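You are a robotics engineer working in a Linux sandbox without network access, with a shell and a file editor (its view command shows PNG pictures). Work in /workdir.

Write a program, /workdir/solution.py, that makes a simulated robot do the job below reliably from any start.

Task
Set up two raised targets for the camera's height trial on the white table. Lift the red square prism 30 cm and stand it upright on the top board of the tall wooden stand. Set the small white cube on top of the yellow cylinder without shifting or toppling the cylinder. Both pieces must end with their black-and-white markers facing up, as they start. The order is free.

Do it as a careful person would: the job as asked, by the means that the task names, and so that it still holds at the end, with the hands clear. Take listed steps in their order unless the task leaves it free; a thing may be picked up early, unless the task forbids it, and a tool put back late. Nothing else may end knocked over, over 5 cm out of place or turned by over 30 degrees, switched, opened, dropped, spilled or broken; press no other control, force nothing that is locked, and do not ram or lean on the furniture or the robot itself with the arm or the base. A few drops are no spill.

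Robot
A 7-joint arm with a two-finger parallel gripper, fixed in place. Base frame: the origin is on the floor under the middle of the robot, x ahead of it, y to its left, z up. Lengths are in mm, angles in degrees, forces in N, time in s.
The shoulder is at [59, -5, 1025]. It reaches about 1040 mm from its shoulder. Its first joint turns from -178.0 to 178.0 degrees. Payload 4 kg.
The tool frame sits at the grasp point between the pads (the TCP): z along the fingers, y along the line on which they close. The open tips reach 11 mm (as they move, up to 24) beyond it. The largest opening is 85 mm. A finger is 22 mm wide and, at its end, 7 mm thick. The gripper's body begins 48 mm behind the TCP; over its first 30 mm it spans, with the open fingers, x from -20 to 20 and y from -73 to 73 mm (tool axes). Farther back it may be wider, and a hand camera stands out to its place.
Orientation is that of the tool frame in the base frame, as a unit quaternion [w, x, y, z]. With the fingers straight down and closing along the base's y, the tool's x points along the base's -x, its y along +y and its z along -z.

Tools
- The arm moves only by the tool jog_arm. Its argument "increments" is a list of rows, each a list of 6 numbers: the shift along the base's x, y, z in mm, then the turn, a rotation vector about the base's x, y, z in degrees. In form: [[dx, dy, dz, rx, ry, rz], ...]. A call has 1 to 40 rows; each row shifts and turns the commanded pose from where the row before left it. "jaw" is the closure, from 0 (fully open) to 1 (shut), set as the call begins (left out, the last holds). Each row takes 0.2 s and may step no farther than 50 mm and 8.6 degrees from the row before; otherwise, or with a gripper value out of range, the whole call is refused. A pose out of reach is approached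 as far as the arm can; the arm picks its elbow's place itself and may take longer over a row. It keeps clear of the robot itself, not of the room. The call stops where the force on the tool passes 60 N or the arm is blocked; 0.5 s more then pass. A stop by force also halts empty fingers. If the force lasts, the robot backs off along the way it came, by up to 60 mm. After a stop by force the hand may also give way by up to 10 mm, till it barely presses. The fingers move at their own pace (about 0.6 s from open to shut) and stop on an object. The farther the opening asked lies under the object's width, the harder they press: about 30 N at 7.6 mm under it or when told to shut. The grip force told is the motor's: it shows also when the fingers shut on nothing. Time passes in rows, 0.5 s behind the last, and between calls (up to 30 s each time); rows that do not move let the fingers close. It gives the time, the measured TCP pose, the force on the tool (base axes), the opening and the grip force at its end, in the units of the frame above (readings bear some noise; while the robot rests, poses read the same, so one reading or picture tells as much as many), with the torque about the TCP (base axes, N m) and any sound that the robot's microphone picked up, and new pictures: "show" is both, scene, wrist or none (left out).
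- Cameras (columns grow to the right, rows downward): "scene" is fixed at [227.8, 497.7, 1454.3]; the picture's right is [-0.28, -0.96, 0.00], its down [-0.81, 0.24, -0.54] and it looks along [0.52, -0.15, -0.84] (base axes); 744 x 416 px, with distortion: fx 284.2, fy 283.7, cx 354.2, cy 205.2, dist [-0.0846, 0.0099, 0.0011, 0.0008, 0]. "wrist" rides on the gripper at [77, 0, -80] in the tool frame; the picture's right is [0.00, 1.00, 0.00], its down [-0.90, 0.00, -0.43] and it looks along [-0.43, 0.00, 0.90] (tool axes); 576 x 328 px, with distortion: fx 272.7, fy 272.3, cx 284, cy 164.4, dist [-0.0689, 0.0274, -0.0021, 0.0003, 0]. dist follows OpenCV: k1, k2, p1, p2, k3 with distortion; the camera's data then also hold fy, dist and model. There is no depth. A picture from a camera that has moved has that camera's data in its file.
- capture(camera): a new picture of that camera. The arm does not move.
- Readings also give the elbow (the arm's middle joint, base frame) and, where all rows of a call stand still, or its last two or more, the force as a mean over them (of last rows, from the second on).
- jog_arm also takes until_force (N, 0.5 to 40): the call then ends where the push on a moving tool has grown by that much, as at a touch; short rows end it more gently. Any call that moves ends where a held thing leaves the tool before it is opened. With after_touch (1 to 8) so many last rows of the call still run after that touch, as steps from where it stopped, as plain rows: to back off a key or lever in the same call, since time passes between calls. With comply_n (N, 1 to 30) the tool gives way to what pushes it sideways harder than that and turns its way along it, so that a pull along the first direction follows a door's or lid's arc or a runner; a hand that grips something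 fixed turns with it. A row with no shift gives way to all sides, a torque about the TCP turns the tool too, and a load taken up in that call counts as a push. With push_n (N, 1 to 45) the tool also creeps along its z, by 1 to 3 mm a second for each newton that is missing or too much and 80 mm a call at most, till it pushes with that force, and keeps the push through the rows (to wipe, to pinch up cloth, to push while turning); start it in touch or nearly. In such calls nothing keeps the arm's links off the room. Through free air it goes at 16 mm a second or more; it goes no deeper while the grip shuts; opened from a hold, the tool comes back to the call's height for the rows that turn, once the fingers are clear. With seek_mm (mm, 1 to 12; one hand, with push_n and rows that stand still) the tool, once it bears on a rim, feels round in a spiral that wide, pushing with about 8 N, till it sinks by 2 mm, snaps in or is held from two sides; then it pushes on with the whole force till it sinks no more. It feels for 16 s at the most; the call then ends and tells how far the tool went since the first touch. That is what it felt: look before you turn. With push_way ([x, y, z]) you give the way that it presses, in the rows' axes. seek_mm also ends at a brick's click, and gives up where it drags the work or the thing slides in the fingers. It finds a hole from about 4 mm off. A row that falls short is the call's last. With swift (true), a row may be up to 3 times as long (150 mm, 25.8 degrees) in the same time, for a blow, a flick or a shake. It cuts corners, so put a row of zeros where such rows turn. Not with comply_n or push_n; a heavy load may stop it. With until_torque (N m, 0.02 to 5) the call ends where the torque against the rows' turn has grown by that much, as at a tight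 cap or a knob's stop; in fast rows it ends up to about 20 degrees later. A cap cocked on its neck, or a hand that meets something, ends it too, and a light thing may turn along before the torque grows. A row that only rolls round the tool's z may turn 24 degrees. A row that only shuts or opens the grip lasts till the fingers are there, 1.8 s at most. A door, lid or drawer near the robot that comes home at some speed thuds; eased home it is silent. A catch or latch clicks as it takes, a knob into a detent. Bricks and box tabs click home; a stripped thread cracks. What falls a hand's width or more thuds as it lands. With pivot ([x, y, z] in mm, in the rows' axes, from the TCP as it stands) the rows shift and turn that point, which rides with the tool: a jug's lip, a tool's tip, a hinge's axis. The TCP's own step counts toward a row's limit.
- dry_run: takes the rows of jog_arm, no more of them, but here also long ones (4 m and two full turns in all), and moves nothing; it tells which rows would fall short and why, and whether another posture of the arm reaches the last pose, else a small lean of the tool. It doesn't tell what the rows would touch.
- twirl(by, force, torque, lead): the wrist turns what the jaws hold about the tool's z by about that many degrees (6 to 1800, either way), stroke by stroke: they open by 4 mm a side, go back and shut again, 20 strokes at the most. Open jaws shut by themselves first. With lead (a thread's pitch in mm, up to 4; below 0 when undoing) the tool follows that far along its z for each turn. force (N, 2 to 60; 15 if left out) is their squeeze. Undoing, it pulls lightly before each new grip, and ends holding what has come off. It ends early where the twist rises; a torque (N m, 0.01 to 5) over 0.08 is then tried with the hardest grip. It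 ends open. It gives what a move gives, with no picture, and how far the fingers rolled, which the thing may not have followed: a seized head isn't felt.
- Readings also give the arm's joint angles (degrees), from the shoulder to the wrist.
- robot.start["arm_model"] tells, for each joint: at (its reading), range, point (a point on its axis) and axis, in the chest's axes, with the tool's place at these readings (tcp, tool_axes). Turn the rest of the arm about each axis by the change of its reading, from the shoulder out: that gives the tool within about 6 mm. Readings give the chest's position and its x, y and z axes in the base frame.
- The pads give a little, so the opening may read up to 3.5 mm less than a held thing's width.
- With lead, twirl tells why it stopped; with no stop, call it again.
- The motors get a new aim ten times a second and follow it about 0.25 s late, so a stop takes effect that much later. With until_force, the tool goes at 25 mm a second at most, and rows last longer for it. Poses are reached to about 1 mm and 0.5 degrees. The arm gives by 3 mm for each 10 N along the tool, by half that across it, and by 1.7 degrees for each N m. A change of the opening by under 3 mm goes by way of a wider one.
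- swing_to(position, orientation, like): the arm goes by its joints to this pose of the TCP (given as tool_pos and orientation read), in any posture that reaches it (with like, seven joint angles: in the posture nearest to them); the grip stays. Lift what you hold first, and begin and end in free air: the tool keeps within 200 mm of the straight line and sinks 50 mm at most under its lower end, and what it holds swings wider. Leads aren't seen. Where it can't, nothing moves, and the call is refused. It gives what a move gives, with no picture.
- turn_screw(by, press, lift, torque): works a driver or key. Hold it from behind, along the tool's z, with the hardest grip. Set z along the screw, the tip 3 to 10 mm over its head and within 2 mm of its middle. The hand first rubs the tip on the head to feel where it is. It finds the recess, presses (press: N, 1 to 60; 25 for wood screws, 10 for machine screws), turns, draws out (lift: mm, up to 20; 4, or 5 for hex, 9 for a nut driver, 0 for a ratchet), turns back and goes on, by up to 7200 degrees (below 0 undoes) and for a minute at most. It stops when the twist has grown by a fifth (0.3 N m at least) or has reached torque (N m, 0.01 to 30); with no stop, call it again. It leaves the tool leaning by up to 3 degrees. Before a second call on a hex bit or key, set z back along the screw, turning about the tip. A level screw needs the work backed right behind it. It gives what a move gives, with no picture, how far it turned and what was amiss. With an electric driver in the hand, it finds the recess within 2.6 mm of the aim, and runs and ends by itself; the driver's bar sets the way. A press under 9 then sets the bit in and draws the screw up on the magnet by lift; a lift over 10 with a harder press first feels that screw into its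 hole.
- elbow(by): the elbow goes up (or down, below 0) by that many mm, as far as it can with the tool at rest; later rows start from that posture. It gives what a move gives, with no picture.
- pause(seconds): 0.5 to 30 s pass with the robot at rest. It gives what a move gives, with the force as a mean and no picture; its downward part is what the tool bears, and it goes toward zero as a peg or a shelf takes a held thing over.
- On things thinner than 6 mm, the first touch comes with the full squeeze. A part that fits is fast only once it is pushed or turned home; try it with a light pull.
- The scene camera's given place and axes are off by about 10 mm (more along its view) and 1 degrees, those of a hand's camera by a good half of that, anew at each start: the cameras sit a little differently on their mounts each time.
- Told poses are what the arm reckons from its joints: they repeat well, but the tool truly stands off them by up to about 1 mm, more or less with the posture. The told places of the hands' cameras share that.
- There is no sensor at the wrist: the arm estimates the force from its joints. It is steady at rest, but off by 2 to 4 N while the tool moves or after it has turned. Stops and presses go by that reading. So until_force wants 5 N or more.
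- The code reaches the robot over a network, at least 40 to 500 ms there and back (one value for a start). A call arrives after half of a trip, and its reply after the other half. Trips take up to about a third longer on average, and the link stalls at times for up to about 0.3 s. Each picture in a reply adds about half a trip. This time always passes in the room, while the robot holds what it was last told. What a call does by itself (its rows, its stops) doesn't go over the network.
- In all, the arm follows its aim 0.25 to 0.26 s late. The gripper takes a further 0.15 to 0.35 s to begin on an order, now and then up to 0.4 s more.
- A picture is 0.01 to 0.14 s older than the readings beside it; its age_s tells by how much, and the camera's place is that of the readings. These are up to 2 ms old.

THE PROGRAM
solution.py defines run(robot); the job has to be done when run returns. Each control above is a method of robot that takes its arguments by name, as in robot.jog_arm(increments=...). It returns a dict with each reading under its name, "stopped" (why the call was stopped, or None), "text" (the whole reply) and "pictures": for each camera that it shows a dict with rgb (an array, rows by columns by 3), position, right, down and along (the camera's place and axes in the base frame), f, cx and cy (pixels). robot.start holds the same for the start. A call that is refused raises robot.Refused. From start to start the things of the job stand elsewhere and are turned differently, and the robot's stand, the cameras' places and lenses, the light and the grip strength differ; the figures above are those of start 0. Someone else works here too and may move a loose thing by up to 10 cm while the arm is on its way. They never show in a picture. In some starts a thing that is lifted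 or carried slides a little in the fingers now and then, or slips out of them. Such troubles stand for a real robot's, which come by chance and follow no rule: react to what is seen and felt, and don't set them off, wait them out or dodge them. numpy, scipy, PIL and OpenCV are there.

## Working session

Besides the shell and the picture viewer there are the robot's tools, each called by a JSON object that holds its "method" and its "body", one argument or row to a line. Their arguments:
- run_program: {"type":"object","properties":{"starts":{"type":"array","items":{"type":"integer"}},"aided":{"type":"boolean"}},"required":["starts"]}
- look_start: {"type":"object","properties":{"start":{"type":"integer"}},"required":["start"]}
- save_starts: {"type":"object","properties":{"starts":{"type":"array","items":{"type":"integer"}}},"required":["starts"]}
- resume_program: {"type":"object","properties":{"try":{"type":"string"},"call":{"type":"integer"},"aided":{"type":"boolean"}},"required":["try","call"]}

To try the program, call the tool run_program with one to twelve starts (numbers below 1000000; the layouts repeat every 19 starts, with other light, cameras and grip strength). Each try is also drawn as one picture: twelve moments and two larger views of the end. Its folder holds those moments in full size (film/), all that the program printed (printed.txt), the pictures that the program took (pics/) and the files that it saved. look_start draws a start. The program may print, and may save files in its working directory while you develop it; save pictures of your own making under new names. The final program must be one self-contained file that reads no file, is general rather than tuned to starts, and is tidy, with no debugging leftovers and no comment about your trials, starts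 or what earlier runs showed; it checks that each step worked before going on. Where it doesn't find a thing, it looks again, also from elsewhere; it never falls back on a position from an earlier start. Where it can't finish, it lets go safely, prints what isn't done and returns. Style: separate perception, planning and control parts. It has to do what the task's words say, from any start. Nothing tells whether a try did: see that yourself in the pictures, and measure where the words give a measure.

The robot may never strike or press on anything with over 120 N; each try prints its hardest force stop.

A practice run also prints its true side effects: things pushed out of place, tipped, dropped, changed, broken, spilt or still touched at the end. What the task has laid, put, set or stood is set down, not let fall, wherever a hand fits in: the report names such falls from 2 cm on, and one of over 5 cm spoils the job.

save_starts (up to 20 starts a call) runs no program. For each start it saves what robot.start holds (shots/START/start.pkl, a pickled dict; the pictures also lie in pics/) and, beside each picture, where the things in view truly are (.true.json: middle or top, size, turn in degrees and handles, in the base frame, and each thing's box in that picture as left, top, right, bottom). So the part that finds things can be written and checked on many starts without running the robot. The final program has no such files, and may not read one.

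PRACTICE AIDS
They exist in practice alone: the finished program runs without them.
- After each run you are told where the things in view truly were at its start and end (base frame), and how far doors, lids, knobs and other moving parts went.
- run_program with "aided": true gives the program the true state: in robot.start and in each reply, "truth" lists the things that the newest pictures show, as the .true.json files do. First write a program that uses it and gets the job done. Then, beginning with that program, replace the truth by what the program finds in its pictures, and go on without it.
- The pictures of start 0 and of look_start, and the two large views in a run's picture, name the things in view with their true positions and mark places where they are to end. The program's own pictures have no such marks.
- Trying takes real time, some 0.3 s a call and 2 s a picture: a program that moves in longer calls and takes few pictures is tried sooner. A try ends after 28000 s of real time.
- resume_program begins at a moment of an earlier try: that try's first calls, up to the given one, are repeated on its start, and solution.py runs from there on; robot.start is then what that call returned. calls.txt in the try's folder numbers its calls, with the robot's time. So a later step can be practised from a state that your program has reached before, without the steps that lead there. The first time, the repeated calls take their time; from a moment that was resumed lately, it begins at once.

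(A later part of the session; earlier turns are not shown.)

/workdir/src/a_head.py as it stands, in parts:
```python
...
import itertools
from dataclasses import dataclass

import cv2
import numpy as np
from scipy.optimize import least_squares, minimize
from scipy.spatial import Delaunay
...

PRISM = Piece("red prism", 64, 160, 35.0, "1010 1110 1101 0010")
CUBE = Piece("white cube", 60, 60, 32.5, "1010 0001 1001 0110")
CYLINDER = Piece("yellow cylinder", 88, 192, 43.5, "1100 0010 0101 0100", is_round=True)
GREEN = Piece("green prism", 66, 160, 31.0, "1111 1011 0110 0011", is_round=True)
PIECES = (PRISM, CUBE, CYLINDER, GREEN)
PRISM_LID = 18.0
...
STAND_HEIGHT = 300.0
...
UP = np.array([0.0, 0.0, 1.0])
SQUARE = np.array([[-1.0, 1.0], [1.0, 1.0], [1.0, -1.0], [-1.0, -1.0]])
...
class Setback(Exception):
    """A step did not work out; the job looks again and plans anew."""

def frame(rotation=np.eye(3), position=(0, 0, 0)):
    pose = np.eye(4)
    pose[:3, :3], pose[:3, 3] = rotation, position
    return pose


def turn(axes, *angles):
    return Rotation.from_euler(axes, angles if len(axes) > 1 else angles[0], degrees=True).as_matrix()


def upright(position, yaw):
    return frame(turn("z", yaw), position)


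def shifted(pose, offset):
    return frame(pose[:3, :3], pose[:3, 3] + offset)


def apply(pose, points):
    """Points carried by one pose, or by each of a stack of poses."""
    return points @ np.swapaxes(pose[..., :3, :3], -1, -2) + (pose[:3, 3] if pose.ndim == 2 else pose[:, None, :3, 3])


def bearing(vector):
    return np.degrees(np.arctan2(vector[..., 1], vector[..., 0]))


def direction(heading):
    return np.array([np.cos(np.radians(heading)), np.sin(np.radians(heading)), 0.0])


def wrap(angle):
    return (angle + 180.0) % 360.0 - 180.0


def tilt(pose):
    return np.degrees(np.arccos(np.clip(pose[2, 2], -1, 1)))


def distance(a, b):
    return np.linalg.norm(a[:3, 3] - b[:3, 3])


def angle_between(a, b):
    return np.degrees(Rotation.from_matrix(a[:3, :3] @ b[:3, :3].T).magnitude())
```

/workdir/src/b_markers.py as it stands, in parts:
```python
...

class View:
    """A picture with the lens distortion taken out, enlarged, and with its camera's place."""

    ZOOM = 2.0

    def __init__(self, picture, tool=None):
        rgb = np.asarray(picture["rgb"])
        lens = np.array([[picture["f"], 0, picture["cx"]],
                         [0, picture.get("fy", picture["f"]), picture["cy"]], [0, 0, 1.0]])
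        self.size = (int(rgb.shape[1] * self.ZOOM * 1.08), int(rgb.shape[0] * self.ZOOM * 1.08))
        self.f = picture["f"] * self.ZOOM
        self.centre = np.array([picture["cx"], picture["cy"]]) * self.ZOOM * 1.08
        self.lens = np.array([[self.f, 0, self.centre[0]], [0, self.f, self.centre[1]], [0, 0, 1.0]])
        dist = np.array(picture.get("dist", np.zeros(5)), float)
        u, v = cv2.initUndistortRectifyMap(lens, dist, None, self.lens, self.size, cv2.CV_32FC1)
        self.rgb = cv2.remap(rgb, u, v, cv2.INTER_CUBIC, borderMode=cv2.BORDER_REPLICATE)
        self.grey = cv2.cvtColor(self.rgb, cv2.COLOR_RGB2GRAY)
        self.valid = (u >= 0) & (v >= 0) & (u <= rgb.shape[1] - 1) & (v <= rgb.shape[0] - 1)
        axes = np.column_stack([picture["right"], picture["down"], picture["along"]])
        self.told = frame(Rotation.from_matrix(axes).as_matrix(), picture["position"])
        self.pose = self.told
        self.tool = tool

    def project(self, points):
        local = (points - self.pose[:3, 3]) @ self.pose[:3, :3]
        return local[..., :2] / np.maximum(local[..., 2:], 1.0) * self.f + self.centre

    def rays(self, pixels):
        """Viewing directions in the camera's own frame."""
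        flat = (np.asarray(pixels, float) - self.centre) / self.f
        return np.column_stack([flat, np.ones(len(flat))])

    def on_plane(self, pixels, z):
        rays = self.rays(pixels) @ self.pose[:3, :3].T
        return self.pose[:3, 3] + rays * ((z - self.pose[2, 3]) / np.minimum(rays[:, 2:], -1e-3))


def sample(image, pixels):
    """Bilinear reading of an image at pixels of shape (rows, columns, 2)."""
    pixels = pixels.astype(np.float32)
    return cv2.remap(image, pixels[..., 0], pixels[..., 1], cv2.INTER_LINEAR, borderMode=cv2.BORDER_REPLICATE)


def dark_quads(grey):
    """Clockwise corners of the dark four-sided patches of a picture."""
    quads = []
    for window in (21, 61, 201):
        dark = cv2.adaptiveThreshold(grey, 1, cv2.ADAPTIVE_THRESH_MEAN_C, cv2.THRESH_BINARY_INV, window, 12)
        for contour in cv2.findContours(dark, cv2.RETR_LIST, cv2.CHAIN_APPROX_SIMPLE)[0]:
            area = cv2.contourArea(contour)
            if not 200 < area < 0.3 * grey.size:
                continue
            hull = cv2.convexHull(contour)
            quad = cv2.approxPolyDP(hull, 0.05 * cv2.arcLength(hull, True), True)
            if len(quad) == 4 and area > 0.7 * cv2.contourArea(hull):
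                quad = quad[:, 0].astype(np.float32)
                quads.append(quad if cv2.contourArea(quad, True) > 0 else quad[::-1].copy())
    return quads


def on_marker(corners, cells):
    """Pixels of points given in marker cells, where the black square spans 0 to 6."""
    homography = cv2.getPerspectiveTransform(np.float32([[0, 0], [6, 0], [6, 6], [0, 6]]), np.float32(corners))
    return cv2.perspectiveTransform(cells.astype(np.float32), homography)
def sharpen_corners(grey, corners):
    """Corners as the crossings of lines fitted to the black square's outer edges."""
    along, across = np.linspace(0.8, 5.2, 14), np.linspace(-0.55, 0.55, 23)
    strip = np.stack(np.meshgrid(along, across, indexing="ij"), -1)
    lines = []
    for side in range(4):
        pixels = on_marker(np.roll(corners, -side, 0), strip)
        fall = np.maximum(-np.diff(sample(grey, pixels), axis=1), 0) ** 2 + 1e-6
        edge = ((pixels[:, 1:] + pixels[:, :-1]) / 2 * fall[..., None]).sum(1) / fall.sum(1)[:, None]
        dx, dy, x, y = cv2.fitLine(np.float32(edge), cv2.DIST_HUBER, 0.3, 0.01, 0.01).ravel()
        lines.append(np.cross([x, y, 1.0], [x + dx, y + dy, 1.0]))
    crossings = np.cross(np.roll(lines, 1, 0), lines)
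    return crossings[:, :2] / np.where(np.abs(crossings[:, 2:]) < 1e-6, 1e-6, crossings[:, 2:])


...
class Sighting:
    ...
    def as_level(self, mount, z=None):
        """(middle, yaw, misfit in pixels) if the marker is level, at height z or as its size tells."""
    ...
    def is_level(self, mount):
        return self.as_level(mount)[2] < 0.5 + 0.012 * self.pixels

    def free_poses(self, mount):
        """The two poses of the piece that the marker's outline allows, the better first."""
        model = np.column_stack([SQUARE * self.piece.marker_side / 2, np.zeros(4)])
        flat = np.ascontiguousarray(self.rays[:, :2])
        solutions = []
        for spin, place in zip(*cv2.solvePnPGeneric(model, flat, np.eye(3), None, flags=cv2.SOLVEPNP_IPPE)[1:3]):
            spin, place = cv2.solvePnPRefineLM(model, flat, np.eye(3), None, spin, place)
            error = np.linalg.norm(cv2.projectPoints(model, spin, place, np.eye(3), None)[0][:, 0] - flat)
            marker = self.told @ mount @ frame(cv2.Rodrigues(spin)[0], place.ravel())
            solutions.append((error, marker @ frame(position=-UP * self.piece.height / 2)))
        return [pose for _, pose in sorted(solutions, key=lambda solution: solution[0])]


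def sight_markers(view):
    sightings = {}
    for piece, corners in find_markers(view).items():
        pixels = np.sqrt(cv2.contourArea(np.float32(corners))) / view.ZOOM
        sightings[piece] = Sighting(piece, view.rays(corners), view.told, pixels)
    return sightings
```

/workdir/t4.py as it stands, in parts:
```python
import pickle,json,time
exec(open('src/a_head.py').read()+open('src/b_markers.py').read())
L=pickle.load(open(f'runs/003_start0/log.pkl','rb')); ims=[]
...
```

View /workdir/pics/z.png

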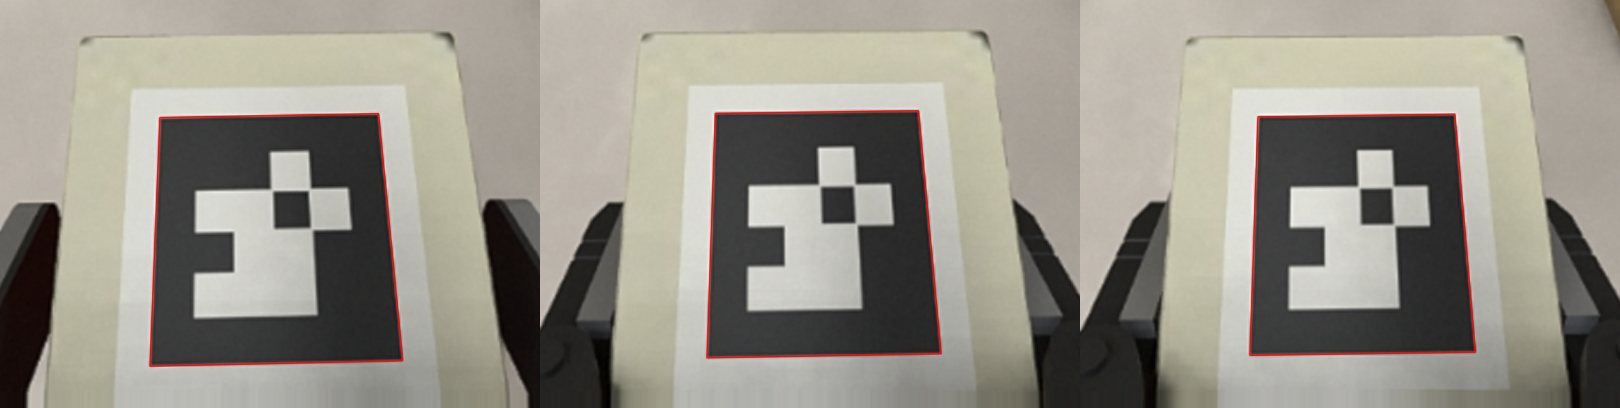

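```bash
cd /workdir/src; python3 - <<'E'
s=open('a_head.py').read()
s=s.replace('64, 160, 35.0,','64, 160, 34.85,').replace('60, 60, 32.5,','60, 60, 32.55,').replace('88, 192, 43.5,','88, 192, 44.15,').replace('66, 160, 31.0,','66, 140, 33.25,')
open('a_head.py','w').write(s)
s=open('b_markers.py').read()
s=s.replace('''        dx, dy, x, y = cv2.fitLine(''','''        outward = pixels[:, 0] - pixels[:, -1]
        edge += outward / (np.linalg.norm(outward, axis=1, keepdims=True) + 1e-6) * WHITE_BLEED
        dx, dy, x, y = cv2.fitLine(''')
s=s.replace('''class View:''','''WHITE_BLEED = 0.4  # pixels by which blur lets a marker's white rim eat into its black square


class View:''')
s=s.replace('''    def __init__(self, picture, tool=None):''','''    def __init__(self, picture):''').replace("        self.tool = tool\n","")
s=s.replace('''        return self.pose[:3, 3] + rays * ((z - self.pose[2, 3]) / np.minimum(rays[:, 2:], -1e-3))
''','''        return self.pose[:3, 3] + rays * ((z - self.pose[2, 3]) / np.minimum(rays[:, 2:], -1e-3))

    def shows(self, points, margin=0.0):
        """Whether the points lie in the picture, that many of the camera's pixels from its rim."""
        pixels = np.clip(self.project(points), 0, np.array(self.size) - 1).astype(int)
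        return self.inset[pixels[..., 1], pixels[..., 0]] > margin * self.ZOOM

    @cached_property
    def inset(self):
        return cv2.distanceTransform(np.pad(np.uint8(self.valid[1:-1, 1:-1]), 1), cv2.DIST_L2, 3)

    @cached_property
    def layers(self):
        """Colour masks and the log of the brightness, all not-a-number outside the picture."""
        log = np.log(cv2.GaussianBlur(self.rgb, (0, 0), 1.2).astype(np.float32) + 3)
        warm, yellow = log[..., 0] - log[..., 1], log[..., 1] - log[..., 2]
        bright = self.grey >= np.percentile(self.grey, 70)
        white = bright & (np.abs(warm) < 0.2) & (np.abs(yellow) < 0.22)
        white = white if white.any() else bright
        warm, yellow = warm - np.median(warm[white]), yellow - np.median(yellow[white])
        light = log.mean(2) - np.median(log.mean(2)[white])
        layers = {"wood": (yellow > 0.17) & (warm > 0.22 * yellow) & (warm < 0.85 * yellow) & (light > -1.5),
                  "red": (warm > 0.45) & (yellow < 0.6 * warm) & (light > -2.2),
                  "cream": (yellow > 0.05) & (yellow < 0.24) & (warm < 0.03) & (light > -0.5),
                  "white": (np.abs(yellow) < 0.11) & (np.abs(warm) < 0.11) & (light > -0.3),
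                  "light": light}
        return {name: np.where(self.valid, cv2.GaussianBlur(np.float32(layer), (0, 0), 1.2), np.nan)
                for name, layer in layers.items()}
''')
s=s.replace('''def sight_markers(view):''','''    def in_grip(self, mount, tool, grip):
        """The held piece's pose in the tool frame. The pads align it, and squeeze the card a little."""
        camera = np.linalg.inv(self.told @ mount) @ tool
        across = np.abs(grip[1, :2]) > 0.7

        def candidate(x):
            return frame(turn("y", x[3]) @ grip[:3, :3], grip[:3, 3] + x[:3])

        def misfit(x):
            corners = SQUARE * self.piece.marker_side / 2 * np.where(across, x[4], 1.0)
            seen = apply(camera @ candidate(x), np.column_stack([corners, np.full(4, self.piece.height / 2)]))
            return (seen[:, :2] / seen[:, 2:] - self.rays[:, :2]).ravel() * 1000

        return candidate(least_squares(misfit, [0, 0, 0, 0, 0.95], x_scale=[1, 1, 1, 1, 0.01]).x)


def sight_markers(view):''').replace("solution[0])]\n\n\n    def in_grip","solution[0])]\n\n    def in_grip")
open('b_markers.py','w').write(s)
s=open('a_head.py').read()
s=s.replace("from dataclasses import dataclass\n","from dataclasses import dataclass\nfrom functools import cached_property, lru_cache\n").replace("least_squares, minimize","least_squares")
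s=s.replace('''def apply(pose, points):
    """Points carried by one pose, or by each of a stack of poses."""
    return points @ np.swapaxes(pose[..., :3, :3], -1, -2) + (pose[:3, 3] if pose.ndim == 2 else pose[:, None, :3, 3])
''','''def apply(pose, points):
    """Points carried by one pose, or by each of a stack of poses."""
    return points @ np.swapaxes(pose[..., :3, :3], -1, -2) + pose[..., None, :3, 3]
''')
s=s.replace('''def frame(rotation=np.eye(3), position=(0, 0, 0)):
    pose = np.eye(4)
    pose[:3, :3], pose[:3, 3] = rotation, position
    return pose
''','''def frame(rotation=np.eye(3), position=np.zeros(3)):
    """One pose, or a stack of them."""
    pose = np.zeros(np.broadcast_shapes(np.shape(rotation)[:-2], np.shape(position)[:-1]) + (4, 4))
    pose[..., :3, :3], pose[..., :3, 3], pose[..., 3, 3] = rotation, position, 1.0
    return pose
''')
s=s.replace('''def turn(axes, *angles):
    return Rotation.from_euler(axes, angles if len(axes) > 1 else angles[0], degrees=True).as_matrix()
''','''def turn(axis, angle):
    return Rotation.from_rotvec(np.eye(3)["xyz".index(axis)] * angle, degrees=True).as_matrix()
''')
s=s.replace("return frame(pose[:3, :3], pose[:3, 3] + offset)","return frame(pose[..., :3, :3], pose[..., :3, 3] + offset)")
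s=s.replace('''def angle_between(a, b):''','''def squared_up(pose):
    """The nearest orientation that has one face level."""
    axis = np.argmax(np.abs(pose[2, :3]))
    normal = pose[:3, axis] * np.sign(pose[2, axis])
    return frame(Rotation.align_vectors([UP], [normal])[0].as_matrix() @ pose[:3, :3], pose[:3, 3])


def reach_down(piece, pose):
    """How far the piece's lowest point lies under its middle."""
    return np.abs(pose[..., 2, :3]) @ piece.half


def angle_between(a, b):''')
open('a_head.py','w').write(s)
E
cat > c_outline.py <<'E'
def box_edges():
    """Per edge of a unit box: its axis, and the normals of the two faces that meet there."""
    edges = []
    for axis, first, second in itertools.product(range(3), (-1, 1), (-1, 1)):
        unit = np.roll(np.eye(3), -axis, 0)
        edges.append((unit[0], first * unit[1], second * unit[2]))
    return [np.array(part) for part in zip(*edges)]


EDGE_AXIS, EDGE_FACE_A, EDGE_FACE_B = box_edges()


def read_layer(view, layer, pixels):
    values = sample(view.layers[layer], pixels.reshape(len(pixels), -1, 2)).reshape(pixels.shape[:-1])
    return np.where(((pixels >= 0) & (pixels < view.size)).all(-1), values, np.nan)


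def edge_steps(view, layer, poses, half, reach):
    """Per box pose and edge: the layer's steps across the edge, its length, and which faces show."""
    half = np.asarray(half)
    spots = ((EDGE_FACE_A + EDGE_FACE_B)[:, None] + np.linspace(-0.75, 0.75, 5)[:, None] * EDGE_AXIS[:, None]) * half
    pixels = view.project(apply(poses, spots.reshape(-1, 3))).reshape(len(poses), 12, 5, 2)
    eye = np.einsum("nji,nj->ni", poses[:, :3, :3], view.pose[:3, 3] - poses[:, :3, 3])
    run = pixels[:, :, -1] - pixels[:, :, 0]
    length = np.linalg.norm(run, axis=-1) + 1e-6
    normal = run[..., ::-1] * [1, -1] / length[..., None]
    normal *= np.sign(((pixels[:, :, 2] - view.project(poses[:, :3, 3])[:, None]) * normal).sum(-1))[..., None]
    offset = (normal * (view.f * reach / np.linalg.norm(eye, axis=1))[:, None, None])[:, :, None]
    steps = np.nan_to_num(read_layer(view, layer, pixels - offset) - read_layer(view, layer, pixels + offset))
    showing = [eye @ face.T > np.abs(face) @ half for face in (EDGE_FACE_A, EDGE_FACE_B)]
    return steps, length, showing


def outline_fit(view, layer, poses, half, reach, capped=False):
    """How well boxes' outlines follow a colour's border, 0 to 1. A capped top has another colour."""
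    steps, length, (a, b) = edge_steps(view, layer, poses, half, reach)
    if capped:
        a, b = a & (EDGE_FACE_A[:, 2] < 1), b & (EDGE_FACE_B[:, 2] < 1)
    weight = (a ^ b) * length + 1e-9
    return (steps.mean(2) * weight).sum(1) / weight.sum(1)


def stand_fit(view, poses, reach):
    board, base = (outline_fit(view, "wood", shifted(poses, UP * z), half, reach)
                   for z, half in (STAND_BOARD, STAND_BASE))
    return 0.65 * board + 0.35 * base


def prism_fit(view, poses, reach):
    body = poses @ frame(position=-UP * PRISM_LID / 2)
    fit = outline_fit(view, "red", body, PRISM.half - UP * PRISM_LID / 2, reach, capped=True)
    rim = np.array([[x, y, (PRISM.height - PRISM_LID) / 2] for x, y in ((1, 0), (-1, 0), (0, 1), (0, -1))], float)
    rim[:, :2] *= PRISM.width / 2
    cream = np.nan_to_num(read_layer(view, "cream", view.project(apply(poses, rim))))
    return fit * (0.9 + 0.1 * cream.max(1))


def cube_fit(view, poses, reach):
    steps, length, (a, b) = edge_steps(view, "light", poses, CUBE.half, reach)
    contrast = np.abs(np.tanh(steps / 0.07).mean(2))
    weight = (a | b) * length + 1e-9
    top = np.column_stack([np.vstack([SQUARE, [0, 0]]) * 18, np.full(5, CUBE.height / 2)])
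    white = np.nan_to_num(read_layer(view, "white", view.project(apply(poses, top)))).mean(1)
    return (contrast * weight).sum(1) / weight.sum(1) * white


def best_pose(fit, views, seeds, reach, freedom, penalty=lambda poses: 0.0, tracks=5):
    """Search from the best seeds for the pose that fits all views; freedom spans shifts and turns."""
    def score(poses, width):
        chunks = np.array_split(poses, len(poses) // 4000 + 1)
        total = np.concatenate([sum(fit(view, chunk, width) for view in views) for chunk in chunks])
        return total - penalty(poses) * np.maximum(total, 0)

    ranked, starts = seeds[np.argsort(-score(seeds, reach))[:400]], []
    for seed in ranked:
        if len(starts) < tracks and all(distance(seed, s) > 25 or angle_between(seed, s) > 30 for s in starts):
            starts.append(seed)
    random, results = np.random.default_rng(0), []
    for pose in starts:
        for spread in np.geomspace(1.0, 0.06, 12):
            steps = random.normal(size=(120, 6)) * freedom * spread
            steps[0] = 0
            poses = frame(Rotation.from_rotvec(steps[:, 3:], degrees=True).as_matrix() @ pose[:3, :3],
                          pose[:3, 3] + steps[:, :3])
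            scores = score(poses, max(2.0, reach * spread))
            pose = poses[np.argmax(scores)]
        results.append((scores.max(), pose))
    pose = max(results, key=lambda result: result[0])[1]
    return pose, sorted((fit(view, pose[None], 4.0)[0] for view in views), reverse=True)


def colour_spots(views, layer, z, spacing):
    """Grid points at height z that lie on the colour in some view."""
    spots = [np.empty((0, 3))]
    for view in views:
        rows, columns = np.nonzero(view.layers[layer][::6, ::6] > 0.95)
        spots.append(view.on_plane(np.column_stack([columns, rows]) * 6.0, z))
    grid = np.unique(np.round(np.vstack(spots)[:, :2] / spacing), axis=0) * spacing
    grid = grid[np.linalg.norm(grid, axis=1) < 1150]
    return np.column_stack([grid, np.full(len(grid), z)])


def spread_poses(spots, rotations):
    return frame(np.array(rotations)[None], spots[:, None]).reshape(-1, 4, 4)


def grid_around(centre, radius, spacing):
    steps = np.arange(-radius, radius + 1e-6, spacing)
    offsets = np.array([(x, y, 0.0) for x in steps for y in steps if np.hypot(x, y) <= radius])
    return centre + offsets


def fit_stand(views, table, near=None):
    """The stand's pose, or None."""
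    spots = colour_spots(views, "wood", table + STAND_HEIGHT, 20)
    if near is not None:
        spots = spots[np.linalg.norm(spots - near, axis=1) < 200]
    if not len(spots):
        return None
    seeds = spread_poses(spots, [turn("z", yaw) for yaw in range(0, 90, 15)])
    pose, fits = best_pose(stand_fit, views, seeds, 14.0, np.array([9, 9, 0, 0, 0, 7]), tracks=3)
    return pose if fits[0] > 0.3 else None


def fit_fallen_prism(views, table):
    """The pose of the prism where it lies, leans or stands on its lid, or None."""
    lying = spread_poses(colour_spots(views, "red", table + PRISM.width / 2, 16),
                         [turn("z", yaw) @ turn("y", 90) for yaw in range(0, 360, 15)])
    on_lid = spread_poses(colour_spots(views, "red", table + PRISM.height / 2, 16),
                          [turn("z", yaw) @ turn("y", 180) for yaw in range(0, 90, 15)])
    if not len(lying):
        return None

    def unrest(poses):
        hover = poses[:, 2, 3] - reach_down(PRISM, poses) - table
        return 0.003 * np.abs(hover) + 0.1 * np.sort(np.abs(poses[:, 2, :3]))[:, :2].sum(1)

    pose, fits = best_pose(prism_fit, views, np.vstack([lying, on_lid]), 12.0, np.array([8, 8, 5, 5, 5, 7]), unrest)
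    return pose if fits[0] > 0.45 else None


def fit_blank_cube(views, spots):
    """The pose of the cube by its edges alone, with any face up, or None."""
    if not len(spots):
        return None
    seeds = spread_poses(spots, [turn("z", yaw) for yaw in range(0, 90, 15)])
    pose, fits = best_pose(cube_fit, views, seeds, 7.0, np.array([4, 4, 0, 0, 0, 6]), tracks=8)
    return pose if np.mean(fits[:2]) > 0.5 else None


E
cat > d_world.py <<'E'
class World:
    """What is known of the table top, and the hand camera's offset from its told place."""

    def __init__(self):
        self.mount = np.eye(4)
        self.table = None
        self.stand = None
        self.poses = {}
        self.tracks = []
        self.open_tracks = {}
        self.table_points = []
        self.marker_sides = []

    def observe(self, view, held=None):
        """Take in a picture of the hand camera; returns its sightings."""
        sightings = sight_markers(view)
        resting = [s for s in sightings.values() if s.piece is not held]
        level = [s for s in resting if s.is_level(self.mount)]
        if self.table is None and level:
            self.table = np.median([s.as_level(self.mount)[0][2] - s.piece.height for s in level])
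        for sighting in level:
            self.extend_track(sighting)
        self.calibrate()
        view.pose = view.told @ self.mount
        for sighting in resting:
            self.poses[sighting.piece] = self.pose_from(sighting)
        return sightings

    def extend_track(self, sighting):
        """A track is the sightings of one piece while it stands unmoved on the table."""
        piece = sighting.piece
        middle, _, misfit = sighting.as_level(self.mount)
        if abs(middle[2] - piece.height - self.table) > 25 or misfit > 0.35 + 0.002 * sighting.pixels:
            return
        top = self.table + piece.height
        middle, yaw, _ = sighting.as_level(self.mount, top)
        track = self.open_tracks.get(piece)
        if track:
            last, last_yaw, _ = track[-1].as_level(self.mount, top)
            settled = sum(map(len, self.tracks)) > 12
            if np.linalg.norm(middle - last) < (6 if settled else 18) and abs(wrap(yaw - last_yaw)) < 3:
                track.append(sighting)
                return
        self.open_tracks[piece] = [sighting]
        self.tracks.append(self.open_tracks[piece])
        self.table_points.append(middle[:2])

    def calibrate(self):
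        """Fit the camera's offset and the table's height so that each track agrees with itself."""
        if not self.tracks:
            return

        def mount(x):
            return frame(Rotation.from_rotvec(x[3:6], degrees=True).as_matrix(), x[:3])

        def misfit(x):
            offset, errors = mount(x), [x[:3] / 5.0, x[3:6] / 0.6]
            for track in self.tracks:
                top = x[6] + track[0].piece.height
                span = np.array([s.told[2, 3] - top for s in track])
                middles = np.array([s.as_level(offset, top)[0][:2] for s in track])
                noise = 0.6 + 0.001 * span[:, None]
                errors.append(((middles - np.average(middles, 0, noise[:, 0] ** -2)) / noise).ravel())
                heights = np.array([s.as_level(offset)[0][2] for s in track])
                errors.append((heights - top) / (1.0 + span * [0.3 / s.pixels for s in track]))
            return np.concatenate(errors)

        spin = Rotation.from_matrix(self.mount[:3, :3]).as_rotvec(degrees=True)
        x = least_squares(misfit, [*self.mount[:3, 3], *spin, self.table], loss="soft_l1", f_scale=1.5,
                          x_scale=[1, 1, 1, 0.1, 0.1, 0.1, 1], ftol=1e-4, max_nfev=10).x
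        self.mount, self.table = mount(x), x[6]

    def pose_from(self, sighting):
        """A piece's pose, put exactly on the surface that it is seen to stand on."""
        piece = sighting.piece
        if not sighting.is_level(self.mount):
            return sighting.free_poses(self.mount)[0]
        middle = sighting.as_level(self.mount)[0]
        tops = self.table + piece.height + np.array([0.0, CYLINDER.height, STAND_HEIGHT])
        top = tops[np.argmin(np.abs(tops - middle[2]))]
        tolerance = 5 + (sighting.told[2, 3] - top) * 0.7 / sighting.pixels
        middle, yaw, _ = sighting.as_level(self.mount, top if abs(top - middle[2]) < tolerance else None)
        return upright(middle - UP * piece.height / 2, yaw)

    def corrected(self, views):
        for view in views:
            view.pose = view.told @ self.mount
        return views

    def find_stand(self, views, near=None):
        stand = None if self.table is None else fit_stand(self.corrected(views), self.table, near)
        if stand is not None:
            self.stand = stand
            self.table_points.extend(apply(stand, np.column_stack([SQUARE * 80, np.zeros(4)]))[:, :2])
        return stand is not None

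    def find_fallen(self, piece, views, near, radius):
        """Find a piece that shows no marker on top."""
        views = self.corrected(views)
        if piece is PRISM:
            pose = fit_fallen_prism(views, self.table)
            if pose is not None and angle_between(pose, squared_up(pose)) < 3:
                pose = squared_up(pose)
        else:
            spots = grid_around(np.array([near[0], near[1], self.table + CUBE.height / 2]), radius, 8)
            spots = spots[sum(view.shows(spots) for view in views) >= 2]
            pose = fit_blank_cube(views, spots[self.room_at(spots, CUBE) > 22])
            pose = pose if pose is None else self.with_marker_side(pose, views)
        if pose is not None:
            self.poses[piece] = pose
        return pose is not None

    def with_marker_side(self, pose, views):
        """Turn the cube's frame to the face that has, or most likely has, the marker."""
        sides = [*pose[:3, :3].T[:2], *-pose[:3, :3].T[:2], -UP]
        for view in views:
            sighting = sight_markers(view).get(CUBE)
            for seen in sighting.free_poses(self.mount) if sighting else ():
                side = max(sides, key=lambda s: s @ seen[:3, 2])
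                if side @ seen[:3, 2] > 0.9:
                    self.marker_sides = [side]
                    return self.facing(pose, side)

        def seen_blank(side):
            face = pose[:3, 3] + side * CUBE.width / 2
            sights = [view.pose[:3, 3] - face for view in views if view.shows(face, 30)]
            return sum(side @ sight > 0.45 * np.linalg.norm(sight) for sight in sights) >= 2

        remembered = [s for s in sides if any(s @ old > 0.8 for old in self.marker_sides)]
        self.marker_sides = [s for s in remembered if not seen_blank(s)] or [s for s in sides if not seen_blank(s)]
        return self.facing(pose, self.marker_sides[0])

    @staticmethod
    def facing(pose, normal):
        x = pose[:3, 0] if abs(pose[:3, 0] @ normal) < 0.5 else pose[:3, 1]
        return frame(np.column_stack([x, np.cross(normal, x), normal]), pose[:3, 3])

    def moved(self, piece, pose=None):
        """Note that the hand has put a piece at a new pose or, without one, has lost it."""
        self.open_tracks.pop(piece, None)
        old = self.poses.pop(piece, None)
        if pose is not None:
            self.poses[piece] = pose
        if piece is CUBE:
            known = pose is not None and old is not None
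            self.marker_sides = [pose[:3, :3] @ old[:3, :3].T @ s for s in self.marker_sides] if known else []

    def target(self, piece):
        """The middle of the surface that a piece is to stand on."""
        if piece is PRISM:
            return self.stand[:3, 3]
        return self.poses[CYLINDER][:3, 3] + UP * CYLINDER.height / 2

    def in_place(self, piece):
        pose = self.poses.get(piece)
        if pose is None or tilt(pose) > 6:
            return False
        off = pose[:3, 3] - UP * piece.height / 2 - self.target(piece)
        return abs(off[2]) < 12 and np.hypot(off[0], off[1]) < (30 if piece is PRISM else 15)

    def solids(self, without=None):
        """Everything on the table as (pose, half size, is round)."""
        solids = [(pose, piece.half, piece.is_round) for piece, pose in self.poses.items() if piece is not without]
        if self.stand is not None:
            solids += [(shifted(self.stand, UP * z), np.array(half), part is STAND_POST)
                       for part in (STAND_BOARD, STAND_POST, STAND_BASE) for z, half in [part]]
        return solids

    def room_at(self, points, without=None):
        """The distance from each point to the nearest thing."""
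        return np.min([np.full(points.shape[:-1], 1e3)]
                      + [distance_to(solid, points) for solid in self.solids(without)], axis=0)


def distance_to(solid, points):
    """Signed distance from points to a box or a cylinder."""
    pose, half, is_round = solid
    local = (points - pose[:3, 3]) @ pose[:3, :3]
    if is_round:
        beyond = np.stack([np.hypot(local[..., 0], local[..., 1]) - half[0], np.abs(local[..., 2]) - half[2]], -1)
    else:
        beyond = np.abs(local) - half
    return np.linalg.norm(np.maximum(beyond, 0), axis=-1) + np.minimum(beyond.max(-1), 0)


E
cd /workdir; cat > t5.py <<'E'
import pickle,json,time
exec(''.join(open('src/'+f).read() for f in ('a_head.py','b_markers.py','c_outline.py','d_world.py')))
np.set_printoptions(suppress=True,precision=1,linewidth=160)
for i in range(19):
    s=pickle.load(open(f'shots/{i}/start.pkl','rb')); T={t['name']:t for t in json.load(open(f'shots/{i}/pics/000_scene.true.json'))['things']}
    t0=time.time(); v=View(s['pictures']['scene']); p=fit_stand([v],800); t=T['top of the tall wooden stand']
    print(i,None if p is None else (p[:3,3]-t['top'],round((bearing(p[:3,0])-t['yaw']+45)%90-45,1),stand_fit(v,p[None],4).round(2).tolist()),round(time.time()-t0,1))
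L=pickle.load(open('runs/002_start0/log.pkl','rb')); W=World(); V=[]
for r in L:
    if 'wrist' in r['pictures']:
        v=View(r['pictures']['wrist']); t0=time.time(); W.observe(v); V.append(v); print(W.mount[:3,3],W.table,[p[:3,3] for p in W.poses.values()],round(time.time()-t0,1))
t0=time.time(); W.find_stand(V[1:6]); print(W.stand[:3,3],bearing(W.stand[:3,0]),time.time()-t0)
L=pickle.load(open('runs/003_start0/log.pkl','rb')); V=[View(r['pictures']['wrist']) for r in L if 'wrist' in r['pictures']]
for k in (6,7,8,11):
    W.find_stand([V[k]]); print(k,W.stand[:3,3],bearing(W.stand[:3,0]),stand_fit(V[k],W.stand[None],4))
t0=time.time(); print(W.find_fallen(PRISM,[V[7],V[11]],None,0),W.poses[PRISM][:3,3],W.poses[PRISM][:3,2]*100,time.time()-t0,L[-1]['truth'][0])
v=V[6]; S=sight_markers(v)[PRISM]; r=[r for r in L if 'wrist' in r['pictures']][6]; q=r['orientation']; tool=frame(Rotation.from_quat([*q[1:],q[0]]).as_matrix(),r['tool_pos'])
g=np.linalg.inv(tool)@upright([337,433,1220],34+90*round((S.as_level(W.mount)[1]-34)/90)); P=tool@S.in_grip(W.mount,tool,g); print(P[:3,3],tilt(P),r['truth'][0])
E
python3 t5.py | sed 's/np.float64//g; s/array//g'
```

```text
0 (([-20.5,  10.5,   0. ]), (0.2), [0.49]) 1.0
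1 (([  7.3, -17. ,   0. ]), (0.5), [0.46]) 0.6
2 (([-10.6,  15.2,   0. ]), (-0.9), [0.49]) 0.5
3 (([-10.1,   3.5,   0. ]), (-0.2), [0.6]) 0.8
4 (([-10.2, -25.1,   0. ]), (-0.8), [0.75]) 0.6
5 (([-5. , -3.5,  0. ]), (1.7), [0.59]) 0.4
6 (([21.8,  0.9,  0. ]), (-1.5), [0.44]) 0.5
7 (([ 19. , -13.1,   0. ]), (-0.9), [0.74]) 0.7
8 (([4.2, 2.4, 0. ]), (0.1), [0.66]) 0.5
9 (([ 3.3, 30.9,  0. ]), (1.3), [0.34]) 0.6
10 (([-4.8, -2.5,  0. ]), (1.4), [0.66]) 0.3
11 (([-13. ,   4.9,   0. ]), (-1.3), [0.62]) 0.9
12 (([11.3,  3.5,  0. ]), (0.1), [0.82]) 0.5
13 (([-8.3, 13.6,  0. ]), (-0.3), [0.49]) 0.5
14 (([-4.5, -6.4,  0. ]), (-0.2), [0.58]) 0.5
15 (([20.6,  1.7,  0. ]), (-1.2), [0.76]) 0.4
16 (([  1.9, -15.1,   0. ]), (-0.9), [0.68]) 0.5
17 (([ 34.2, -19. ,   0. ]), (-1.3), [0.68]) 0.5
18 (([32.5, -4.4,  0. ]), (-0.3), [0.82]) 0.5
[0. 0. 0.] None [] 0.1
[0. 0. 0.] None [] 0.0
[0. 0. 0.] 802.3043694282653 [([327. , 427.1, 882.3])] 0.2
[-2.3 -2.4  0.9] 804.8926816288699 [([333.3, 429.8, 884.9]), ([225.7, 754.9, 874.9]), ([359.1, 690.6, 834.9]), ([471.4, 635.9, 900.9])] 0.2
[-3.3 -3.3  1.1] 804.5615341371923 [([333.8, 431.2, 884.6]), ([226.9, 756.3, 874.6]), ([360.1, 691.7, 834.6]), ([472. , 636.9, 900.6])] 0.2
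[-3.7 -3.9  1.4] 803.8528057940381 [([334.4, 431.6, 883.9]), ([227.2, 756.5, 873.9]), ([360.5, 691.6, 833.9]), ([472.5, 637.4, 899.9])] 0.1
[-3.3 -4.7  1.6] 802.924124781188 [([334.4, 431.6, 883.9]), ([228.8, 758.2, 872.9]), ([362.4, 692.9, 832.9]), ([474.9, 638.6, 898.9])] 0.1
[-3.3 -4.8  1.7] 802.6506218692456 [([334.4, 431.6, 883.9]), ([228.8, 758.2, 872.9]), ([362.4, 692.9, 832.9]), ([475.4, 638.8, 898.7])] 0.1
[-3.7 -5.1  1.7] 802.5332833265552 [([335.6, 432.4, 882.5]), ([228.8, 758.2, 872.9]), ([362.5, 693.3, 832.5]), ([475.4, 638.8, 898.7])] 0.1
[ 642.7  352.8 1102.5] 45.9319105613181 2.4556658267974854
6 [ 640.7  352.2 1102.5] 45.39190515406772 [0.7]
7 [ 638.1  348.9 1102.5] 45.23217260037592 [0.6]
8 [ 639.2  348.9 1102.5] 44.615185374151814 [0.4]
11 [ 639.7  349.1 1102.5] 45.59131507694576 [0.6]
True [549.4 308.6 842.5] [87.5 47.  11.6] 0.31779909133911133 {'name': 'red square prism', 'centre': [549.0, 308.0, 850.0], 'size': [64.0, 64.0, 160.0], 'yaw': 39.0, 'tilt': 90, 'foot_top_z': [818.0, 882.0]}
[ 337.5  432.4 1220. ] 0.5306356125039751 {'name': 'red square prism', 'centre': [338.0, 433.0, 1218.0], 'size': [64.0, 64.0, 160.0], 'yaw': 34.0, 'tilt': 1, 'foot_top_z': [1137.0, 1298.0]}
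```

```bash
cd /workdir/src; cat > e_plan.py <<'E'
# ======================================================================================
# Planning
# ======================================================================================

OPEN_GAP = 85.0
FINGERS_DOWN = np.diag([1.0, -1.0, -1.0])
MAST = (frame(position=np.array([-40.0, 193.0, 1200.0])), np.array([28.0, 28.0, 500.0]), True)
HOVER = 30.0
CARRY_HEIGHTS = (40.0, 90.0, 150.0, 225.0, 285.0, 335.0)


def tool_pose(position, heading, pitch, roll=0.0):
    """Fingers pitched from straight down toward the heading, with the hand camera on that side."""
    return frame(turn("z", heading) @ turn("x", roll) @ turn("y", -pitch) @ FINGERS_DOWN, position)


def tool_angles(tool):
    """The heading, pitch and roll of a tool pose."""
    heading, roll, pitch = Rotation.from_matrix(tool[:3, :3] @ FINGERS_DOWN).as_euler("ZXY", degrees=True)
    return heading, -pitch, roll


@lru_cache(maxsize=None)
def hand_spheres(gap):
    """Spheres (x, y, z, radius) in the tool frame that cover fingers, gripper, cameras and wrist."""
    y, tip = gap / 2, 11 + 0.3 * (OPEN_GAP - gap)
    side = [(x, y + 3.5, tip - z, 3.6) for x in (-7.5, 0, 7.5) for z in (4, 12, 20, 28)]
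    side += [(x, y + out, tip - z, 8) for x in (-6, 6) for out, z in ((8, 22), (12, 33), (18, 43))]
    side += [(x, y + 23, tip - 53, 8) for x in (-12, 0, 12)]
    side += [(x, 63, z, 10) for x in (-6, 6) for z in (-58, -72, -86)]
    side += [(x, out, z, 12) for x in (-8, 8) for out in (7, 22, 42) for z in (-61, -78)]
    side += [(0, 30, -95, 20), (58, 28, -168, 26)]
    middle = [(0, 0, -105, 36), (82, 0, -91, 31), (50, 0, -120, 20), (58, 0, -168, 26)]
    middle += [(0, 0, z, 42) for z in (-135, -160, -185, -210)] + [(0, 0, z, 52) for z in (-245, -280, -310)]
    return np.array(side + [(x, -out, z, r) for x, out, z, r in side] + middle, float)


@lru_cache(maxsize=None)
def surface_points(piece):
    grid = np.array(list(itertools.product(*(np.linspace(-h, h, int(h / 8) + 2) for h in piece.half))))
    return grid[(np.abs(grid) >= piece.half - 1e-6).any(1)]


class Kinematics:
    """The arm with its elbow up, good enough to tell easy poses from hard ones."""

    def __init__(self, start):
        model = start["arm_model"]
        joints, tcp = np.array(model["point"]), np.array(model["tcp"])
        self.shoulder = np.array([joints[0, 0], joints[0, 1], joints[1, 2]]) + start["chest position"]
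        self.upper_arm, self.forearm, self.hand = np.linalg.norm(
            [joints[3] - joints[1], joints[5] - joints[3], tcp - joints[5]], axis=1)

    def azimuth(self, point):
        return bearing(point - self.shoulder)

    def radius(self, point):
        return np.linalg.norm((point - self.shoulder)[..., :2], axis=-1)

    def point_at(self, azimuth, radius, z):
        return self.shoulder + radius * direction(azimuth) + UP * (z - self.shoulder[2])

    def elbow_and_wrist(self, tools):
        wrist = tools[:, :3, 3] - self.hand * tools[:, :3, 2]
        span = np.linalg.norm(wrist - self.shoulder, axis=1, keepdims=True)
        toward = (wrist - self.shoulder) / span
        above = UP - toward * toward[:, 2:]
        above /= np.linalg.norm(above, axis=1, keepdims=True) + 1e-9
        cosine = np.clip((self.upper_arm ** 2 + span ** 2 - self.forearm ** 2) / (2 * self.upper_arm * span), -1, 1)
        return self.shoulder + self.upper_arm * (cosine * toward + np.sqrt(1 - cosine ** 2) * above), wrist

    def strain(self, tools):
        """Zero for easy poses, more near the joints' ends or a straight wrist, infinite out of reach."""
        def angle(sine, cosine):
            return np.abs(np.degrees(np.arctan2(sine.sum(1), cosine.sum(1))))

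        def beyond(value, easy, limit):
            share = np.maximum((value - easy) / (limit - easy), 0)
            return np.where(share > 1, np.inf, share ** 2)

        elbow, wrist = self.elbow_and_wrist(tools)
        x, z = tools[:, :3, 0], tools[:, :3, 2]
        forearm = (wrist - elbow) / (np.linalg.norm(wrist - elbow, axis=1, keepdims=True) + 1e-9)
        side = np.cross(UP, wrist - self.shoulder) / (self.radius(wrist)[:, None] + 1e-9)
        straight = np.cross(z, np.cross(forearm, z))
        span = np.linalg.norm(wrist - self.shoulder, axis=1) / (self.upper_arm + self.forearm)
        wrist_turn = angle(z * side, z * np.cross(side, forearm))
        wrist_bend = np.degrees(np.arccos(np.clip((z * forearm).sum(1), -1, 1)))
        wrist_roll = angle(np.cross(straight, x) * z, straight * x)
        return (beyond(span, 0.92, 0.985) + beyond(span, 0.46, 0.365) + beyond(self.radius(wrist), 200, 110)
                + beyond(wrist_turn, 65, 125) + beyond(wrist_bend, 95, 112) + beyond(wrist_bend, 28, 10)
                + beyond(wrist_roll, 100, 160))


@dataclass
class Load:
    """A held piece and its pose in the tool frame."""
    piece: Piece
    grip: np.ndarray


@dataclass
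class Pick:
    route: list
    grasp: np.ndarray
    load: Load


@dataclass
class Place:
    route: list
    goal: np.ndarray


@dataclass
class Task:
    """Poses that a piece could be set down in, with their costs."""
    goals: np.ndarray
    costs: np.ndarray
    final: bool


class Planner:
    """Chooses poses and routes. A route is a list of tool poses, its corners."""

    def __init__(self, world, start, confirm):
        self.world = world
        self.arm = Kinematics(start)
        self.confirm = confirm
        self.camera = View(start["pictures"]["wrist"])
        self.camera_in_tool = np.linalg.inv(read_pose(start)) @ self.camera.told

    # ---- clearance and routes

    def clearance(self, tools, load=None, ignore=None):
        """The least distance of hand, arm and load from the things, per tool pose."""
        spheres = hand_spheres(load.piece.width if load else OPEN_GAP)
        elbow, wrist = self.arm.elbow_and_wrist(tools)
        share = np.linspace(0, 1, 7)[None, :, None]
        links = np.concatenate([(1 - share) * start + share * elbow[:, None]
                                for start in (self.arm.shoulder, wrist[:, None])], 1)
        points = np.concatenate([apply(tools, spheres[:, :3]), links], 1)
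        radii = np.concatenate([spheres[:, 3], np.full(links.shape[1], 52.0)])
        without = load.piece if load else ignore
        room = np.minimum(self.world.room_at(points, without), distance_to(MAST, points))
        if self.world.table is not None:
            room = np.minimum(room, points[..., 2] - self.world.table + 5)
        room = (room - radii).min(1)
        if load:
            carried = apply(tools @ load.grip, surface_points(load.piece))
            room = np.minimum(room, self.world.room_at(carried, without).min(1))
        return room

    def trace(self, start, end, step=15.0):
        """Poses after start up to end; long legs bend round the robot and never overwind the wrist."""
        def coordinates(tool):
            heading, pitch, roll = tool_angles(tool)
            azimuth = self.arm.azimuth(tool[:3, 3])
            return np.array([azimuth, self.arm.radius(tool[:3, 3]), tool[2, 3], wrap(heading - azimuth), pitch, roll])

        a, b = coordinates(start), coordinates(end)
        change, straight = np.abs(b - a), distance(start, end) < 230
        length = np.linalg.norm([np.radians(change[0]) * max(a[1], b[1]), change[1], change[2]])
        turning = np.linalg.norm([abs(b[0] + b[3] - a[0] - a[3]), change[4], change[5]])
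        poses = []
        for share in np.linspace(0, 1, int(max(length / step, turning / min(7.5, step / 4))) + 2)[1:]:
            azimuth, radius, z, twist, pitch, roll = a + share * (b - a)
            position = (start[:3, 3] + share * (end[:3, 3] - start[:3, 3]) if straight
                        else self.arm.point_at(azimuth, radius, z))
            poses.append(tool_pose(position, azimuth + twist, pitch, roll))
        return poses

    def is_clear(self, route, load=None, margin=20.0, ignore=None):
        """Whether a route is in reach and keeps the margin; near its ends it may be as tight as they are."""
        tools = np.array([route[0]] + [p for a, b in zip(route, route[1:]) for p in self.trace(a, b)])
        from_ends = np.linalg.norm(tools[:, None, :3, 3] - tools[[0, -1], :3, 3], axis=-1)
        strain = self.arm.strain(tools)
        if not np.isfinite(strain[-1]) or not np.isfinite(strain[np.argmax(np.isfinite(strain)):]).all():
            return False
        room = self.clearance(tools, load, ignore)
        needed = np.minimum(margin, (room[[0, -1]] - 2 + 0.03 * from_ends).min(1))
        return bool((room >= needed).all())

    def route(self, start, end, load=None):
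        """A clear route between two poses in free air, or None."""
        if self.is_clear([start, end], load):
            return [start, end]

        def raised(tool, z, radius=None):
            heading, pitch, roll = tool_angles(tool)
            if radius is None:
                return shifted(tool, UP * max(z - tool[2, 3], 0))
            azimuth = self.arm.azimuth(tool[:3, 3])
            return tool_pose(self.arm.point_at(azimuth, radius, max(z, tool[2, 3])), azimuth, 30.0)

        top = max(start[2, 3], end[2, 3])
        levels = [z for z in (top, top + 60, top + 130, top + 210, top + 300) if z < self.arm.shoulder[2] + 360]
        backed = shifted(start, -70 * start[:3, 2])
        for radius, z, first in itertools.product((None, 480, 380), levels or [top], (start, backed)):
            for vias in ([raised(first, z, radius)], [raised(end, z, radius)],
                         [raised(first, z, radius), raised(end, z, radius)],
                         [raised(first, z), raised(first, z, radius), raised(end, z, radius), raised(end, z)]):
                route = without_repeats([start, first, *vias, end])
                if self.is_clear(route, load):
                    return route
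        return None

    # ---- where to look from

    def survey_poses(self, azimuths):
        """High poses that look at the near and the far part of the table by turns."""
        rings = itertools.cycle([(460, 250, 50.0, -8.0), (390, 230, 24.0, 8.0)])
        return [tool_pose(self.arm.point_at(azimuth, radius, self.arm.shoulder[2] + height), azimuth + twist, pitch)
                for azimuth, (radius, height, pitch, twist) in zip(azimuths, rings)]

    def view_route(self, start, point, twist=0.0, pitch=42.0, span=330.0):
        """A route to a pose, as near to the wished one as can be, whose camera looks at the point."""
        options = []
        for d_twist, d_pitch, d_span in itertools.product((0, -20, 20, -45, 45), (0, -10, 10, -22, 22), (0, -60, 70, -130, 150)):
            tool = tool_pose(np.zeros(3), self.arm.azimuth(point) + twist + d_twist, pitch + d_pitch)
            aim = apply(tool @ self.camera_in_tool, np.array([[0.0, -0.08, 1.0]]) * (span + d_span))[0]
            options.append((shifted(tool, point - aim), abs(d_twist) / 30 + abs(d_pitch) / 15 + abs(d_span) / 90))
        tools, costs = (np.array(part) for part in zip(*options))
        costs = costs + self.arm.strain(tools) + np.where(self.clearance(tools) > 35, 0, np.inf)
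        if self.world.table is not None:
            costs += np.where(tools[:, 2, 3] > self.world.table + 120, 0, np.inf)
        for index in cheapest(costs, 12):
            route = self.route(start, tools[index])
            if route and self.confirm(route):
                return route
        return None

    def marker_in_view(self, piece, grip, margin):
        """Whether the hand camera sees the marker of a piece at this pose in the tool frame."""
        self.camera.pose = self.camera_in_tool @ self.world.mount
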